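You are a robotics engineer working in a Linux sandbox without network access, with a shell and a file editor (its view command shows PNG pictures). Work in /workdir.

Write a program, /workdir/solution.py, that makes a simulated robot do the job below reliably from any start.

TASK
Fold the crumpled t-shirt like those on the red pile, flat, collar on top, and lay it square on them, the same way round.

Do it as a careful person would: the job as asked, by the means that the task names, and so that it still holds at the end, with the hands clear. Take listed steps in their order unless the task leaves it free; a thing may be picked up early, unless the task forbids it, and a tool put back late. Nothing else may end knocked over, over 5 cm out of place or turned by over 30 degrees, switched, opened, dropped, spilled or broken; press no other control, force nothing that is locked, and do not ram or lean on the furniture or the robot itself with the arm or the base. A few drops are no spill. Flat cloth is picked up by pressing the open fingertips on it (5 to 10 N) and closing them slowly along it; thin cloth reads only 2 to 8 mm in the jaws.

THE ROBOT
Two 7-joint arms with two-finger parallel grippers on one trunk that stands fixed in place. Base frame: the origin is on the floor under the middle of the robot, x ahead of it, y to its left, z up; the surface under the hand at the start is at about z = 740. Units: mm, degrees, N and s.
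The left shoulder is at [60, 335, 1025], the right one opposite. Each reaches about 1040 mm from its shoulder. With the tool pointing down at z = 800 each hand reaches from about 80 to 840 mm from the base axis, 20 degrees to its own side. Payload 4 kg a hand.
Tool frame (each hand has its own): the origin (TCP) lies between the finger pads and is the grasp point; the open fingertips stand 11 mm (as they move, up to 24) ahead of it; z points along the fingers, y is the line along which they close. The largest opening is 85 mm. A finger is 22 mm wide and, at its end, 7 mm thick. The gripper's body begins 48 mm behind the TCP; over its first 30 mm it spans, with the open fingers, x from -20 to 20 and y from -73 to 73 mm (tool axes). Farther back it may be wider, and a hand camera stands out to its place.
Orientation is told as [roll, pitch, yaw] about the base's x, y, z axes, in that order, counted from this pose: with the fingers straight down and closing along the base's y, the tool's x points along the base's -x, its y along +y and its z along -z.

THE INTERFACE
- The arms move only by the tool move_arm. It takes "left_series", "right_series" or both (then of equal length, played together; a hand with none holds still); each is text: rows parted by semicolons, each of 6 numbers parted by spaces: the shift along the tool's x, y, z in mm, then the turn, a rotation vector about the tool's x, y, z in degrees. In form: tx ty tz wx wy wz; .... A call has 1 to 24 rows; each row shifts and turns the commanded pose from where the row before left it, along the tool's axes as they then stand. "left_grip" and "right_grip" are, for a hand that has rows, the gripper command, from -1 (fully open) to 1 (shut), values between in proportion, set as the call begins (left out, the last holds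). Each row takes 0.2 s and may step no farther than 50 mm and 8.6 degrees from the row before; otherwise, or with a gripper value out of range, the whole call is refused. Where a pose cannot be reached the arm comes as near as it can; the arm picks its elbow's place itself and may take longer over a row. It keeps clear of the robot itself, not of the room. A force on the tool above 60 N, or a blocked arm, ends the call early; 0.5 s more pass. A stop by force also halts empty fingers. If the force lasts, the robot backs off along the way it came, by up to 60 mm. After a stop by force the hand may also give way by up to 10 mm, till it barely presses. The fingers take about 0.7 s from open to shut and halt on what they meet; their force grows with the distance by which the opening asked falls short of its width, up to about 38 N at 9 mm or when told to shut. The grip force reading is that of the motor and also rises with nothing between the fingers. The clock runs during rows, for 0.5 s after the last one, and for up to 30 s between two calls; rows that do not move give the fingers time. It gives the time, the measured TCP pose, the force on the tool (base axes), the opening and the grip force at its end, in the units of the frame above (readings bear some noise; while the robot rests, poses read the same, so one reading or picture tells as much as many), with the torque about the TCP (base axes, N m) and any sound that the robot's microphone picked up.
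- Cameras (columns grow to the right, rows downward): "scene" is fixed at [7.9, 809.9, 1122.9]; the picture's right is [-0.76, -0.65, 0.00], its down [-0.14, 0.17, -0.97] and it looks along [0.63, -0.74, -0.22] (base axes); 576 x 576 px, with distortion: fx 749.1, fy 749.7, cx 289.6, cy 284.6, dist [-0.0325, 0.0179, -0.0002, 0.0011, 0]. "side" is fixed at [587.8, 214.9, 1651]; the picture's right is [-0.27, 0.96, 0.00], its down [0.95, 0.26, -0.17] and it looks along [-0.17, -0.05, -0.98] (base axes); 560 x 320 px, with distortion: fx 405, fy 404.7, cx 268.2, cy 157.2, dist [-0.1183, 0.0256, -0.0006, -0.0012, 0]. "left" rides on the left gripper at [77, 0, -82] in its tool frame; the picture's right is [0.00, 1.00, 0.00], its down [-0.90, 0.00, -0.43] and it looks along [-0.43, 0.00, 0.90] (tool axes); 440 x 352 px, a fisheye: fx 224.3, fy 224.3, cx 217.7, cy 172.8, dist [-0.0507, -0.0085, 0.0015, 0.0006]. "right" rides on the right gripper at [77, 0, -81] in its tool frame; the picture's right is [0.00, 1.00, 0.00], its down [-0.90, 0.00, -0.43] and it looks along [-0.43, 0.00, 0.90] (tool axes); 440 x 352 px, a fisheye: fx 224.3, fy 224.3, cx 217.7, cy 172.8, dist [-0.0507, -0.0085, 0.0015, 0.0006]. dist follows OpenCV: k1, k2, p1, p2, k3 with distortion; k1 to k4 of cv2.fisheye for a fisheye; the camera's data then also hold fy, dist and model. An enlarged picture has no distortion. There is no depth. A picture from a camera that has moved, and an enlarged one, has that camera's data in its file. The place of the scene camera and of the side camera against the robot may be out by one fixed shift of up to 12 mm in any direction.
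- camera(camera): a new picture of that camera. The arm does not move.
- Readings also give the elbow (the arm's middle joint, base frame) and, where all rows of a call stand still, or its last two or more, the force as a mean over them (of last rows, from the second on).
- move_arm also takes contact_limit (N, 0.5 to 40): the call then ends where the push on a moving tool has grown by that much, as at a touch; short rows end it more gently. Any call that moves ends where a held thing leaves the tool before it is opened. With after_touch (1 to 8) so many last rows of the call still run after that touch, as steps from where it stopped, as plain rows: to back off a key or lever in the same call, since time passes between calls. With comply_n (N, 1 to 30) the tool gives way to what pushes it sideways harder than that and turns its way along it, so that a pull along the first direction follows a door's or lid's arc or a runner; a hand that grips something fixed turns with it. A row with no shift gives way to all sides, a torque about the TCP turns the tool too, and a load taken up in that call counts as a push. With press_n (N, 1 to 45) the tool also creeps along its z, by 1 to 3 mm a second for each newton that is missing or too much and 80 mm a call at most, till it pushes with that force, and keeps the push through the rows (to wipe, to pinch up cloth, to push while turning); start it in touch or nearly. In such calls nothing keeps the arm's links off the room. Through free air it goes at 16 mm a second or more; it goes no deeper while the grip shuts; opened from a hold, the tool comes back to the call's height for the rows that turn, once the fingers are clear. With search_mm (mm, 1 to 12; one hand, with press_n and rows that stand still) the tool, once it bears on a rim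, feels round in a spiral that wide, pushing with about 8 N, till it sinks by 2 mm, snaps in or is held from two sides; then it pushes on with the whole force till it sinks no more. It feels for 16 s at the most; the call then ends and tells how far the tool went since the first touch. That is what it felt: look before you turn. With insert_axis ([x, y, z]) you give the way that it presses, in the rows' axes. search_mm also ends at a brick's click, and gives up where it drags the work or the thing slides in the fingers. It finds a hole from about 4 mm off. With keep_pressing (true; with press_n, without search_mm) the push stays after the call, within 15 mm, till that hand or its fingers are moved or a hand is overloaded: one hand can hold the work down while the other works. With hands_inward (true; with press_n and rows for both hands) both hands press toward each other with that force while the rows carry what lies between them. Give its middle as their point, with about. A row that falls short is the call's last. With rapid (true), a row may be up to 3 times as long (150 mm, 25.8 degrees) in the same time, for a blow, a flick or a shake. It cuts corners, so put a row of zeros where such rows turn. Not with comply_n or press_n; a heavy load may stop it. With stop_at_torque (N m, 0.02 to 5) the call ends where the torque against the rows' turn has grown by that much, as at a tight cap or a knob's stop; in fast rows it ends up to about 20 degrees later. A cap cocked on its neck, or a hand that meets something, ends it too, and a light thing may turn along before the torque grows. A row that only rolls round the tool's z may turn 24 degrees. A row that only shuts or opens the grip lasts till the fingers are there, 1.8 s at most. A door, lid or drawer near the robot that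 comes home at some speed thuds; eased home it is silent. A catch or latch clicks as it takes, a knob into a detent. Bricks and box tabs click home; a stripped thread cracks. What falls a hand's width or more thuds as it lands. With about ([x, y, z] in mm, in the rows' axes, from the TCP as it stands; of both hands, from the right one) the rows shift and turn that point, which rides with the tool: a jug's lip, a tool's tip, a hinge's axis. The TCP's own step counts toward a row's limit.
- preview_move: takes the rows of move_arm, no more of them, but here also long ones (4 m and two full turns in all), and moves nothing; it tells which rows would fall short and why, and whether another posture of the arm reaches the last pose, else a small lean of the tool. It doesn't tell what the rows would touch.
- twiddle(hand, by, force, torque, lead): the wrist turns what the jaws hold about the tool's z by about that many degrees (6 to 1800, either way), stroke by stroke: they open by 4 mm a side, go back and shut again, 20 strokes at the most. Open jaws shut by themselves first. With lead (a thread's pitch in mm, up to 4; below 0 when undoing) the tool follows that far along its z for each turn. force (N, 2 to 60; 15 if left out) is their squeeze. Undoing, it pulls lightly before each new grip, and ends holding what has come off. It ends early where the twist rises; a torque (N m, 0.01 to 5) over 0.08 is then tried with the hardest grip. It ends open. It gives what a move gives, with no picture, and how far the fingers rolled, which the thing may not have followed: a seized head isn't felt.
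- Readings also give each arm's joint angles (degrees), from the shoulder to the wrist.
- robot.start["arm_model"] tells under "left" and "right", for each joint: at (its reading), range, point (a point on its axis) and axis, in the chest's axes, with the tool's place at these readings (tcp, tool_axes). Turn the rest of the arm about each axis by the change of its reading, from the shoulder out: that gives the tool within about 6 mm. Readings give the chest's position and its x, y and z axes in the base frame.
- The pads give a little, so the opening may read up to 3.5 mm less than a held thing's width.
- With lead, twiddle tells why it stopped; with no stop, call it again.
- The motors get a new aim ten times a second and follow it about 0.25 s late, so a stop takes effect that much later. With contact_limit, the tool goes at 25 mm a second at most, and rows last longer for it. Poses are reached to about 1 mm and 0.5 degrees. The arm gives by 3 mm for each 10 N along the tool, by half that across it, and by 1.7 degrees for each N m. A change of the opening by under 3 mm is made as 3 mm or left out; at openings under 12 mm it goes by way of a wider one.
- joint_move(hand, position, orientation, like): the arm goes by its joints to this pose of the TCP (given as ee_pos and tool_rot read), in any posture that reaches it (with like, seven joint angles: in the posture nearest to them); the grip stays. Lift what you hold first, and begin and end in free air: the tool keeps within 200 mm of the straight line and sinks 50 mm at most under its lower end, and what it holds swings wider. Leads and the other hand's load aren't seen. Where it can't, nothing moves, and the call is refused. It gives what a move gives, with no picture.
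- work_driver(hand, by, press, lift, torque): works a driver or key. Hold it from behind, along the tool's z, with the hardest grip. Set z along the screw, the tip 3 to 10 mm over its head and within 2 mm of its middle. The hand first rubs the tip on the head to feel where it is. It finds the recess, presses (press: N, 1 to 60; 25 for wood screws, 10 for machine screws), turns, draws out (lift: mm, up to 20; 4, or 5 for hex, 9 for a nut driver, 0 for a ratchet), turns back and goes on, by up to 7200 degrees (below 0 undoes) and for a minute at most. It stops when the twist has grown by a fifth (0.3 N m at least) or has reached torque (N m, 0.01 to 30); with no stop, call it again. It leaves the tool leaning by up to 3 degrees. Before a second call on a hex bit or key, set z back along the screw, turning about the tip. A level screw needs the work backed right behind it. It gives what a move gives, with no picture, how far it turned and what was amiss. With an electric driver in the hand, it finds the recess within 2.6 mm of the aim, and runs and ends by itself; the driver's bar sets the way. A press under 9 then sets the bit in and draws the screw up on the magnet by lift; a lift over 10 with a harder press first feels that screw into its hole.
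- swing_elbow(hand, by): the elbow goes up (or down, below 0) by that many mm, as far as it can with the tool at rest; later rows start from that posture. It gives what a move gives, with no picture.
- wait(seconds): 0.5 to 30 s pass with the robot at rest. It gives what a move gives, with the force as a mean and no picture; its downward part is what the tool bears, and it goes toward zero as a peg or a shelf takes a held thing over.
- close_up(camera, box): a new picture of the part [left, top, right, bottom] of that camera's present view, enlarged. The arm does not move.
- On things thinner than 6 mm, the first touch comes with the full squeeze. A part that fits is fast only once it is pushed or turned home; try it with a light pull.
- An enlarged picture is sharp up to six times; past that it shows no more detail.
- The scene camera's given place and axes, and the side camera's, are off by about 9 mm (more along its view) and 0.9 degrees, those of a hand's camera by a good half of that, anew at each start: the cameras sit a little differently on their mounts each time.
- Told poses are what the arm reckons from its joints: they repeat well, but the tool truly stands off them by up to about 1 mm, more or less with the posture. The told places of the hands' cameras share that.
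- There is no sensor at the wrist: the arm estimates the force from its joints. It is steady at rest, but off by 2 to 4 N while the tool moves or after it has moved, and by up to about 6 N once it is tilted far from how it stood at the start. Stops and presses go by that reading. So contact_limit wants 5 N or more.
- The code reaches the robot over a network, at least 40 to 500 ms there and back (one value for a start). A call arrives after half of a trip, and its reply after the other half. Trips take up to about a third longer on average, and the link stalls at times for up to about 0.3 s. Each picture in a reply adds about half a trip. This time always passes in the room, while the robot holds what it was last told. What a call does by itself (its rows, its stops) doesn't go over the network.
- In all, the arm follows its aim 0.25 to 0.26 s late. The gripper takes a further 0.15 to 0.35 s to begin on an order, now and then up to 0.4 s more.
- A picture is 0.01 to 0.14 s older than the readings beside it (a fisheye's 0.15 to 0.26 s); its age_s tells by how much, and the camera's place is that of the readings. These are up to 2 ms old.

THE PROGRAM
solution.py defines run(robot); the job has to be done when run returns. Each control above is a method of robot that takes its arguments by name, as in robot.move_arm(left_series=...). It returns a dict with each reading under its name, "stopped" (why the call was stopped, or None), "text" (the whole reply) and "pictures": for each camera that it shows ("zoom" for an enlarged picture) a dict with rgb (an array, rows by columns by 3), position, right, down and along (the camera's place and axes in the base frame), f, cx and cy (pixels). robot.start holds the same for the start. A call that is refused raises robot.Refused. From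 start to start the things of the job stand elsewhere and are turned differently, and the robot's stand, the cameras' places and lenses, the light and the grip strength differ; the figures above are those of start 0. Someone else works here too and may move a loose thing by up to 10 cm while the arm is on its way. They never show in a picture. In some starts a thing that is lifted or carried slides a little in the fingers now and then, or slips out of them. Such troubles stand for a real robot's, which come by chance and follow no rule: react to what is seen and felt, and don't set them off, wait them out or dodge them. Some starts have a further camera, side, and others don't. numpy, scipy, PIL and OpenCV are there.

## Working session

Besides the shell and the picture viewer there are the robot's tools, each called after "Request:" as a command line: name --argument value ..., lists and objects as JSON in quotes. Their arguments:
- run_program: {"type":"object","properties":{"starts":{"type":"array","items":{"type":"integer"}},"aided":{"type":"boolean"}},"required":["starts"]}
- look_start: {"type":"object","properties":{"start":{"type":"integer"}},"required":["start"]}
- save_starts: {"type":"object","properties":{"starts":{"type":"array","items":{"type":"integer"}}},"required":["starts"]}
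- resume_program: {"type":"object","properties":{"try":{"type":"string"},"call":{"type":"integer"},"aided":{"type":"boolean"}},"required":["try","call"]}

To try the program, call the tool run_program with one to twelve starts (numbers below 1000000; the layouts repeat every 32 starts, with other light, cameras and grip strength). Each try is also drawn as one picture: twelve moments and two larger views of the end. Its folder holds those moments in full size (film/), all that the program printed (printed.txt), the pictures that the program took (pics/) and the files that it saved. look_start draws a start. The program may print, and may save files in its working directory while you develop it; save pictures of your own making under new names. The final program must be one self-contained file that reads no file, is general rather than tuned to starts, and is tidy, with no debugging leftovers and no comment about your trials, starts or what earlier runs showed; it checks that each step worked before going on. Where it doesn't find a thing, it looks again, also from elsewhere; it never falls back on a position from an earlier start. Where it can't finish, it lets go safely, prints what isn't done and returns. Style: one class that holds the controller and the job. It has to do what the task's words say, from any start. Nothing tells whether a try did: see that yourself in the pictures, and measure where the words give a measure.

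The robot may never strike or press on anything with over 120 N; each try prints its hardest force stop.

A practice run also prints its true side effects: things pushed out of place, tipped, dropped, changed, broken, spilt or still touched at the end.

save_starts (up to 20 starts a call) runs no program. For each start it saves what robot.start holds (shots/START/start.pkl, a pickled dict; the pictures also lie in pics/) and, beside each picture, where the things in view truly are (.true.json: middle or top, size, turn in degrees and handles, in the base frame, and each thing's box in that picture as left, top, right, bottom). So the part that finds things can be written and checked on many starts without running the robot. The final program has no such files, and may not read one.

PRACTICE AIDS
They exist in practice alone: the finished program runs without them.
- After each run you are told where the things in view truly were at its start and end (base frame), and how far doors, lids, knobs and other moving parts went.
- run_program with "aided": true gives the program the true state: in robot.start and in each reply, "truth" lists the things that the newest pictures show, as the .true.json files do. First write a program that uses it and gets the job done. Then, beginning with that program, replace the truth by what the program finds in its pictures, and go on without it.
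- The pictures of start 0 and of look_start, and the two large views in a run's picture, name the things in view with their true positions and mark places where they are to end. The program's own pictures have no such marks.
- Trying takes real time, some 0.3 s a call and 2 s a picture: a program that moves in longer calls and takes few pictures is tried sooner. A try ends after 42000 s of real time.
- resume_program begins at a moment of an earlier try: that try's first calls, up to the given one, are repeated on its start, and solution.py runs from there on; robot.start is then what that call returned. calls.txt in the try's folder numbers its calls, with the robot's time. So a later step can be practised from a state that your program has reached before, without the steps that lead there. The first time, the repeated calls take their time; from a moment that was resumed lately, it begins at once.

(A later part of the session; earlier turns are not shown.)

View /workdir/dev/v.png

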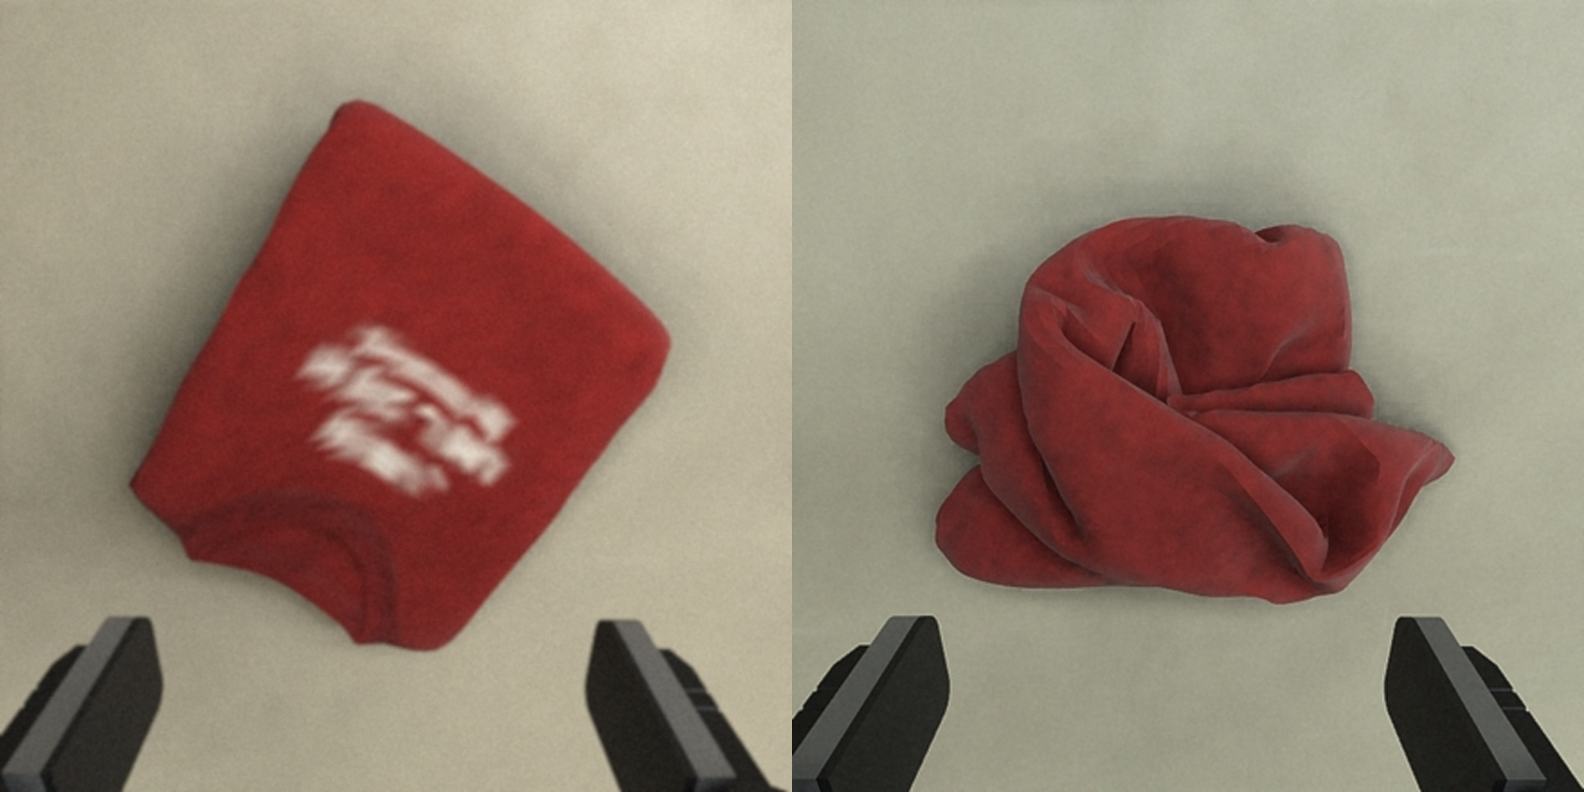

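```bash
cd /workdir; cat > dev/base1.py <<'E'
import time, pickle, os, re
import numpy as np, cv2
from scipy.spatial.transform import Rotation as Rot
R0=np.diag([-1.,1,-1])
SH={'left':np.array([60,335,1025.]),'right':np.array([60,-335,1025.])}
def rpy(r,p,y): return Rot.from_euler('xyz',[r,p,y],degrees=True).as_matrix()@R0
def ori(yaw,tilt=0,toward=None):
    """camera on the side `yaw`; fingers lean by tilt toward azimuth `toward`"""
    R=rpy(0,0,yaw+180)
    if toward is None: toward=yaw
    a=np.radians(toward)
    return Rot.from_rotvec(np.radians(tilt)*np.array([np.sin(a),-np.cos(a),0])).as_matrix()@R
def project(p,P):
    P=np.asarray(P,float); d=P-np.asarray(p['position'])
    x=d@np.asarray(p['right']); y=d@np.asarray(p['down']); z=d@np.asarray(p['along'])
    k=p.get('dist'); fy=p.get('fy',p['f'])
    if p.get('model')=='fisheye':
        r=np.hypot(x,y)+1e-9; th=np.arctan2(r,z); t2=th*th
        s=th*(1+t2*(k[0]+t2*(k[1]+t2*(k[2]+t2*k[3]))))/r
        u,v=x*s,y*s; bad=th>1.3
    else:
        zz=np.maximum(z,1e-6); u,v=x/zz,y/zz; r2=u*u+v*v; bad=(z<=0)|(r2>4)
        if k is not None:
            g=1+r2*(k[0]+r2*(k[1]+r2*k[4]))
            u,v=u*g+2*k[2]*u*v+k[3]*(r2+2*u*u), v*g+k[2]*(r2+2*v*v)+2*k[3]*u*v
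    out=np.stack([u*p['f']+p['cx'],v*fy+p['cy']],-1); out[bad]=-1e4
    return out
X1,Y1,RES=1100,1100,2
def ortho(p,z=743):
    X,Y=np.meshgrid(np.arange(X1,100,-RES),np.arange(Y1,-700,-RES),indexing='ij')
    uv=project(p,np.stack([X,Y,np.full(X.shape,z)],-1)).astype(np.float32)
    return cv2.remap(p['rgb'],uv[...,0],uv[...,1],cv2.INTER_CUBIC)
def redmask(im):
    f=im.astype(np.float32); return ((f[...,0]>1.55*f[...,1]+5)&(f[...,0]>1.4*f[...,2]+5)).astype(np.uint8)
def xy(rc): rc=np.asarray(rc,float); return np.stack([X1-rc[...,0]*RES,Y1-rc[...,1]*RES],-1)
def grip(w): return float(np.clip(1-2*w/85,-1,1))
class B:
    def __init__(s,robot):
        s.r=robot; s.last=dict(robot.start); s.t0=time.time(); s.n=0; s.calls=0
        m=re.search(r'start(\d+)',os.getcwd()); s.id=int(m.group(1)) if m else -1
    def pose(s,h):
        return np.array(s.last[h+'_ee_pos'],float), rpy(*s.last[h+'_tool_rot'])
    def log(s,tag):
        l=s.last
        print(f"[{time.time()-s.t0:6.1f}] #{s.calls} t={l['t']:.1f} {tag} stop={l['stopped']}",*[f"{h[0]}:{l[h+'_ee_pos']} {l[h+'_tool_rot']} F{l[h+'_ft_force']} w{l[h+'_width']} q{[int(q) for q in l[h+'_joint angles']]}" for h in('left','right')],flush=True)
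        for ln in l['text'].split('\n'):
            if not re.match(r'(t:|left_|right_|chest|left joints|right joints)',ln): print('      !',ln)
    def truth(s):
        t=s.last.get('truth')
        if t is None: return None
        if isinstance(t,dict): t=t['things']
        for x in t:
            if 'lies_open' in x: print('   truth',{k:v for k,v in x.items() if k in('centre','own_corners','neck','lies_open','top_z')}); return x
    def call(s,name,**kw):
        s.calls+=1; r=getattr(s.r,name)(**kw); s.last={**s.last,**r}; return r
    def path(s,left=None,right=None,step=48,tag='',hold=0,**kw):
        """waypoints (pos, R or None) per hand"""
        way={h:v for h,v in(('left',left),('right',right)) if v is not None}
        cur={h:s.pose(h) for h in way}; rows={h:[] for h in way}
        ang=25 if kw.get('rapid') else 8.4
        for k in range(max(map(len,way.values()))):
            tg={h:(cur[h] if k>=len(v) else (np.array(v[k][0],float),cur[h][1] if v[k][1] is None else v[k][1])) for h,v in way.items()}
            n=1
            for h in tg:
                n=max(n,int(np.ceil(np.linalg.norm(tg[h][0]-cur[h][0])/step)),int(np.ceil(np.degrees(Rot.from_matrix(cur[h][1].T@tg[h][1]).magnitude())/ang)))
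            for h in tg:
                w=Rot.from_matrix(cur[h][1].T@tg[h][1]).as_rotvec()/n; d=(tg[h][0]-cur[h][0])/n; R=cur[h][1]
                for i in range(n):
                    rows[h].append(' '.join('%.3f'%v for v in np.r_[R.T@d,np.degrees(w)])); R=R@Rot.from_rotvec(w).as_matrix()
            cur=tg
        for h in rows: rows[h]+=['0 0 0 0 0 0']*hold
        n=len(next(iter(rows.values())))
        for i in range(0,n,24):
            s.call('move_arm',**{h+'_series':';'.join(rows[h][i:i+24]) for h in rows},**kw)
        s.log(f'{tag} ({n} rows)'); return s.last
    def still(s,h,n=1,tag='',**kw):
        s.call('move_arm',**{x+'_series':';'.join(['0 0 0 0 0 0']*n) for x in ([h] if isinstance(h,str) else h)},**kw); s.log(tag)
    def cam(s,c):
        return s.call('camera',camera=c)['pictures'][c]
    def turn_out(s):
        rows={}
        for h in SH:
            q7=s.last[h+'_joint angles'][6]
            rows[h+'_series']=';'.join([f'0 0 0 0 0 {-22.5*np.sign(q7)*SGN}']*8)
        s.call('move_arm',**rows); s.log('turn out')
SGN=1
E
python3 - <<'E'
import pickle,numpy as np
for i in range(32):
    s=pickle.load(open(f'/workdir/shots/{i}/start.pkl','rb'))
    m=s['arm_model']
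    print(i,s['left_joint angles'],s['right_joint angles'],[np.round(np.dot(m[h]['axis'][6],np.array(m[h]['tool_axes'])[2]),2) for h in m])
E
```

```text
0 [3.4, 14.4, 43.5, 82.4, -9.8, 87.1, -140.3] [49.7, 24.9, 0.3, 76.1, -0.1, 79.0, 130.6] [np.float64(1.0), np.float64(-1.0)]
1 [0.4, 16.1, -32.8, 82.6, 8.6, 83.9, 146.8] [-26.2, 31.4, -62.9, 85.6, 28.2, 80.1, 141.8] [np.float64(1.0), np.float64(-1.0)]
2 [132.0, -46.8, 79.8, 95.1, 46.0, 93.8, 127.2] [10.9, 19.5, -26.2, 77.0, 8.5, 85.4, 143.5] [np.float64(1.0), np.float64(-1.0)]
3 [16.3, 12.2, 45.5, 86.5, -8.7, 84.9, -150.7] [52.0, 27.7, 1.2, 78.1, -0.6, 74.1, 129.3] [np.float64(1.0), np.float64(-1.0)]
4 [-21.9, 34.1, -62.0, 84.6, 30.3, 79.5, 138.5] [-19.8, 32.1, -55.9, 86.2, 26.9, 76.0, 141.4] [np.float64(1.0), np.float64(-1.0)]
5 [-9.8, 17.9, -24.6, 89.5, 7.4, 74.2, 164.0] [8.4, 20.4, -30.6, 77.1, 10.3, 85.2, 141.7] [np.float64(1.0), np.float64(-1.0)]
6 [28.4, 21.0, 58.1, 90.5, -18.1, 78.6, -148.4] [51.4, 23.1, 4.7, 76.0, -1.9, 81.0, 133.3] [np.float64(1.0), np.float64(-1.0)]
7 [-15.7, 24.9, 29.0, 77.2, -11.9, 80.8, -135.7] [45.7, 36.4, 0.2, 53.2, -0.1, 90.4, 134.4] [np.float64(1.0), np.float64(-1.0)]
8 [141.3, -48.6, 83.7, 90.9, 48.4, 94.0, 123.8] [-21.0, 33.0, -62.0, 80.9, 29.0, 83.1, 139.6] [np.float64(1.0), np.float64(-1.0)]
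9 [-22.6, 26.6, 23.4, 74.8, -10.4, 80.6, -134.5] [49.0, 23.9, -0.5, 71.3, 0.2, 84.8, 130.6] [np.float64(1.0), np.float64(-1.0)]
10 [-6.6, 7.6, 24.6, 102.8, -3.4, 70.3, -147.9] [49.8, 21.0, 4.2, 74.3, -1.5, 84.6, 134.3] [np.float64(1.0), np.float64(-1.0)]
11 [-1.7, 32.3, -41.5, 72.7, 20.9, 82.4, 142.0] [-20.0, 19.2, -57.5, 88.4, 16.3, 81.4, 141.3] [np.float64(1.0), np.float64(-1.0)]
12 [16.5, 20.7, -21.6, 72.1, 7.3, 88.5, 142.9] [-34.2, 33.7, -75.4, 84.3, 32.5, 86.7, 139.5] [np.float64(1.0), np.float64(-1.0)]
13 [-3.2, 9.2, -25.9, 90.4, 4.0, 81.3, 157.1] [-29.8, 29.3, -61.3, 90.2, 26.3, 76.1, 145.3] [np.float64(1.0), np.float64(-1.0)]
14 [-6.0, 29.8, 33.6, 74.6, -16.2, 80.3, -141.2] [50.9, 26.7, 0.3, 76.6, -0.2, 76.8, 129.4] [np.float64(1.0), np.float64(-1.0)]
15 [-10.6, 5.5, 25.9, 93.6, -2.4, 81.5, -143.3] [47.5, 21.1, 1.0, 74.5, -0.4, 84.4, 133.3] [np.float64(1.0), np.float64(-1.0)]
16 [18.3, 35.0, -22.1, 54.2, 12.5, 92.7, 143.8] [21.7, 15.7, 50.9, 91.0, -12.3, 79.2, -149.5] [np.float64(1.0), np.float64(-1.0)]
17 [-45.2, 38.6, -74.7, 82.7, 37.1, 86.3, 151.9] [6.5, 33.7, -32.4, 71.8, 17.7, 79.2, 142.2] [np.float64(1.0), np.float64(-1.0)]
18 [-17.1, 26.5, 23.8, 81.5, -10.8, 74.3, -138.5] [49.0, 23.9, -0.1, 75.2, 0.0, 80.8, 131.0] [np.float64(1.0), np.float64(-1.0)]
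19 [-7.8, 27.3, -39.7, 78.4, 17.2, 80.2, 148.3] [-9.7, 29.0, -45.6, 76.1, 20.4, 83.1, 145.4] [np.float64(1.0), np.float64(-1.0)]
20 [-9.4, 19.3, -25.4, 91.4, 8.6, 71.2, 162.5] [-12.1, 32.2, -50.2, 81.1, 24.8, 78.0, 141.3] [np.float64(1.0), np.float64(-1.0)]
21 [3.8, 20.5, 41.3, 86.4, -13.7, 78.2, -141.5] [47.9, 20.7, 2.5, 79.7, -0.9, 79.5, 134.6] [np.float64(1.0), np.float64(-1.0)]
22 [6.1, 22.0, -32.8, 85.0, 12.1, 76.6, 140.1] [-39.7, 38.1, -82.7, 90.4, 37.9, 85.1, 135.2] [np.float64(1.0), np.float64(-1.0)]
23 [9.4, 20.4, -27.4, 84.2, 9.5, 77.6, 142.6] [-36.2, 33.8, -73.0, 91.2, 32.8, 79.6, 139.8] [np.float64(1.0), np.float64(-1.0)]
24 [1.7, 14.2, -27.5, 87.9, 6.6, 79.6, 150.3] [-5.3, 31.4, -41.4, 79.4, 20.7, 76.9, 143.4] [np.float64(1.0), np.float64(-1.0)]
25 [19.5, 10.8, 53.0, 89.2, -8.7, 84.2, -146.2] [44.2, 21.6, -3.5, 80.8, 1.3, 77.6, 132.3] [np.float64(1.0), np.float64(-1.0)]
26 [-1.6, 13.4, 29.1, 87.7, -6.5, 80.5, -149.0] [54.2, 29.9, 3.3, 79.6, -1.7, 70.6, 129.2] [np.float64(1.0), np.float64(-1.0)]
27 [22.4, 28.0, 63.0, 85.6, -25.0, 81.6, -138.5] [49.3, 24.8, 0.3, 78.6, -0.2, 76.6, 131.0] [np.float64(1.0), np.float64(-1.0)]
28 [38.9, 20.5, 68.3, 91.0, -19.1, 81.6, -148.9] [39.8, 18.2, -5.6, 83.6, 1.8, 78.1, 134.5] [np.float64(1.0), np.float64(-1.0)]
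29 [-20.4, 29.2, -54.4, 83.9, 23.8, 79.1, 144.9] [-6.4, 31.1, -44.9, 74.6, 21.6, 82.8, 142.9] [np.float64(1.0), np.float64(-1.0)]
30 [-6.2, 26.9, -37.8, 77.6, 16.4, 80.9, 148.9] [-29.5, 34.0, -67.6, 88.8, 31.7, 78.7, 139.1] [np.float64(1.0), np.float64(-1.0)]
31 [-8.6, 20.2, -48.3, 83.3, 15.0, 83.3, 140.1] [-10.5, 30.5, -46.6, 79.8, 22.1, 79.0, 143.7] [np.float64(1.0), np.float64(-1.0)]
```

```bash
cd /workdir; cat > dev/kin.py <<'E'
class Arm:
    def __init__(s,start,h):
        m=start['arm_model'][h]; s.at=np.radians(m['at']); s.rng=np.radians(m['range'])
        c=np.array(start['chest position']); A=np.array(start['chest axes']).T
        s.pt=np.array(m['point'])@A.T+c; s.ax=np.array(m['axis'])@A.T; s.ax/=np.linalg.norm(s.ax,axis=1)[:,None]
        s.tcp=A@np.array(m['tcp'])+c; s.R=A@np.array(m['tool_axes']).T
    def fk(s,q):
        R=np.eye(3); t=np.zeros(3); P=[];Ax=[]
        for i in range(7):
            p=R@s.pt[i]+t; a=R@s.ax[i]; P.append(p); Ax.append(a)
            Q=cv2.Rodrigues(a*(q[i]-s.at[i]))[0]; R=Q@R; t=Q@(t-p)+p
        return R@s.tcp+t,R@s.R,np.array(P),np.array(Ax)
    def ik(s,p,R,q,it=60):
        q=np.array(q,float)
        for _ in range(it):
            x,Rx,P,A=s.fk(q); e=np.r_[(p-x)/300,cv2.Rodrigues(R@Rx.T)[0].ravel()]
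            if np.linalg.norm(e)<1e-3: break
            J=np.vstack([np.cross(A,x-P).T/300,A.T])
            dq=J.T@np.linalg.solve(J@J.T+1e-3*np.eye(6),e); dq*=min(1,0.3/np.abs(dq).max())
            q=np.clip(q+dq,s.rng[:,0],s.rng[:,1])
        return q,np.linalg.norm(e)*300
E
cat dev/base1.py dev/kin.py > dev/t.py; cat >> dev/t.py <<'E'
s=pickle.load(open('shots/4/start.pkl','rb'))
np.set_printoptions(precision=1,suppress=True)
for h,p in(('left',[450,335,1100]),('right',[450,-335,1100])):
    a=Arm(s,h)
    x,R,P,A=a.fk(np.zeros(7)); print(x,'\n',R,'\n',P,'\n',A)
    for q0 in([0,20,0,80,0,80,0],):
        q,e=a.ik(np.array(p),ori(0,0),np.radians(q0)); print(h,np.degrees(q),e)
E
python3 dev/t.py
```

```text
[  60.   328.5 2069.3] 
 [[-1.  0.  0.]
 [-0. -1.  0.]
 [ 0.  0.  1.]] 
 [[  60.   329.9  896.3]
 [  60.   335.3 1024.7]
 [  60.   341.7 1235.1]
 [  60.   335.3 1445.5]
 [  60.   328.9 1653.9]
 [  60.   328.7 1759.8]
 [  60.   328.5 1927.3]] 
 [[ 0.  0. -1.]
 [-0.  1.  0.]
 [-0.  0.  1.]
 [-0.  1.  0.]
 [ 0. -0.  1.]
 [-0.  1.  0.]
 [ 0.  0.  1.]]
left [-0.9 10.5 -0.  84.7  0.  84.7  0.9] 0.0680024587300838
[  60.3 -328.6 2069.3] 
 [[-1.  0.  0.]
 [-0. -1. -0.]
 [ 0. -0.  1.]] 
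 [[  60.2 -330.1  896.3]
 [  60.3 -335.5 1024.7]
 [  60.3 -341.8 1235.1]
 [  60.3 -335.4 1445.4]
 [  60.2 -329.  1653.9]
 [  60.3 -328.9 1759.8]
 [  60.3 -328.7 1927.2]] 
 [[ 0.  0.  1.]
 [-0.  1.  0.]
 [-0.  0. -1.]
 [-0.  1.  0.]
 [-0.  0. -1.]
 [-0.  1.  0.]
 [-0.  0. -1.]]
right [-1.  10.5 -0.  84.8 -0.  84.7  0.9] 0.06921312922063548
```

```bash
cd /workdir; cat >> dev/base1.py <<'E'
def torpy(R): return [float(v) for v in Rot.from_matrix(R@R0.T).as_euler('xyz',degrees=True)]
def az(h,p): return float(np.degrees(np.arctan2(p[1]-SH[h][1],p[0]-SH[h][0])))
def home(b):
    for h,p in(('left',[450,400,1150]),('right',[450,-400,1150])):
        try:
            b.call('joint_move',hand=h,position=p,orientation=torpy(ori(0)),like=[0,10,0,85,0,85,0]); b.log('home')
        except Exception as e: print('refused',e)
def look(b,h,name):
    p=b.cam(h); o=ortho(p); b.truth(); b.n+=1
    cv2.imwrite(f'o{b.n:02d}_{name}.png',o[:,:,::-1]); return o
def biggest(m,near=None):
    n,l,st,ce=cv2.connectedComponentsWithStats(m)
    ks=[k for k in range(1,n) if st[k,4]>1000]
    k=min(ks,key=lambda k:np.linalg.norm(xy(ce[k][::-1])-near))
    return (l==k).astype(np.uint8)
E
cat dev/base1.py > solution.py; cat >> solution.py <<'E'
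def run(robot):
    b=B(robot); t=b.truth(); c=np.array(t['centre']); k=[1,4,8,11,13,19,30,31].index(b.id)
    home(b)
    b.path(left=[([c[0]+20,c[1]+60,1150],ori(0,10))],tag='look',hold=1,left_grip=grip(40))
    o=look(b,'left','heap'); m=biggest(redmask(o),c[:2]); P=xy(np.argwhere(cv2.erode(m,np.ones((9,9)))))
    a=np.radians([70,70,290,330,180,130,20,230][k]); u=np.array([np.cos(a),np.sin(a)])
    g=P[np.argmax(P@u)]-u*8; print('grasp',g)
    yaw=(np.degrees(a)+90)%180-90   # closing across the tip
    R=ori(yaw)
    b.path(left=[([*g,840],R),([*g,790],R)],tag='pre')
    b.still('left',4,press_n=7,tag='press')
    b.still('left',3,press_n=7,left_grip=1,tag='shut')
    b.path(left=[([*g,900],R),([560,250,1100],ori(0,25)),([600,250,1380],ori(0,50))],tag='lift')
    b.path(right=[([480,-250,1050],ori(90,60))],tag='view',rapid=True,step=140,hold=1)
    b.cam('right'); b.truth()
    b.path(left=[([600,100,1250],ori(0,40)),([520,480,850],ori(0,0)),([500,620,790],ori(0,0))],tag='lay')
    b.still('left',1,left_grip=grip(40),tag='open')
    b.path(left=[([500,620,900],None),([480,330,1220],ori(0,10))],tag='up',rapid=True,step=140,hold=1)
    look(b,'left','laid')
E
```

```text
(no output)
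```

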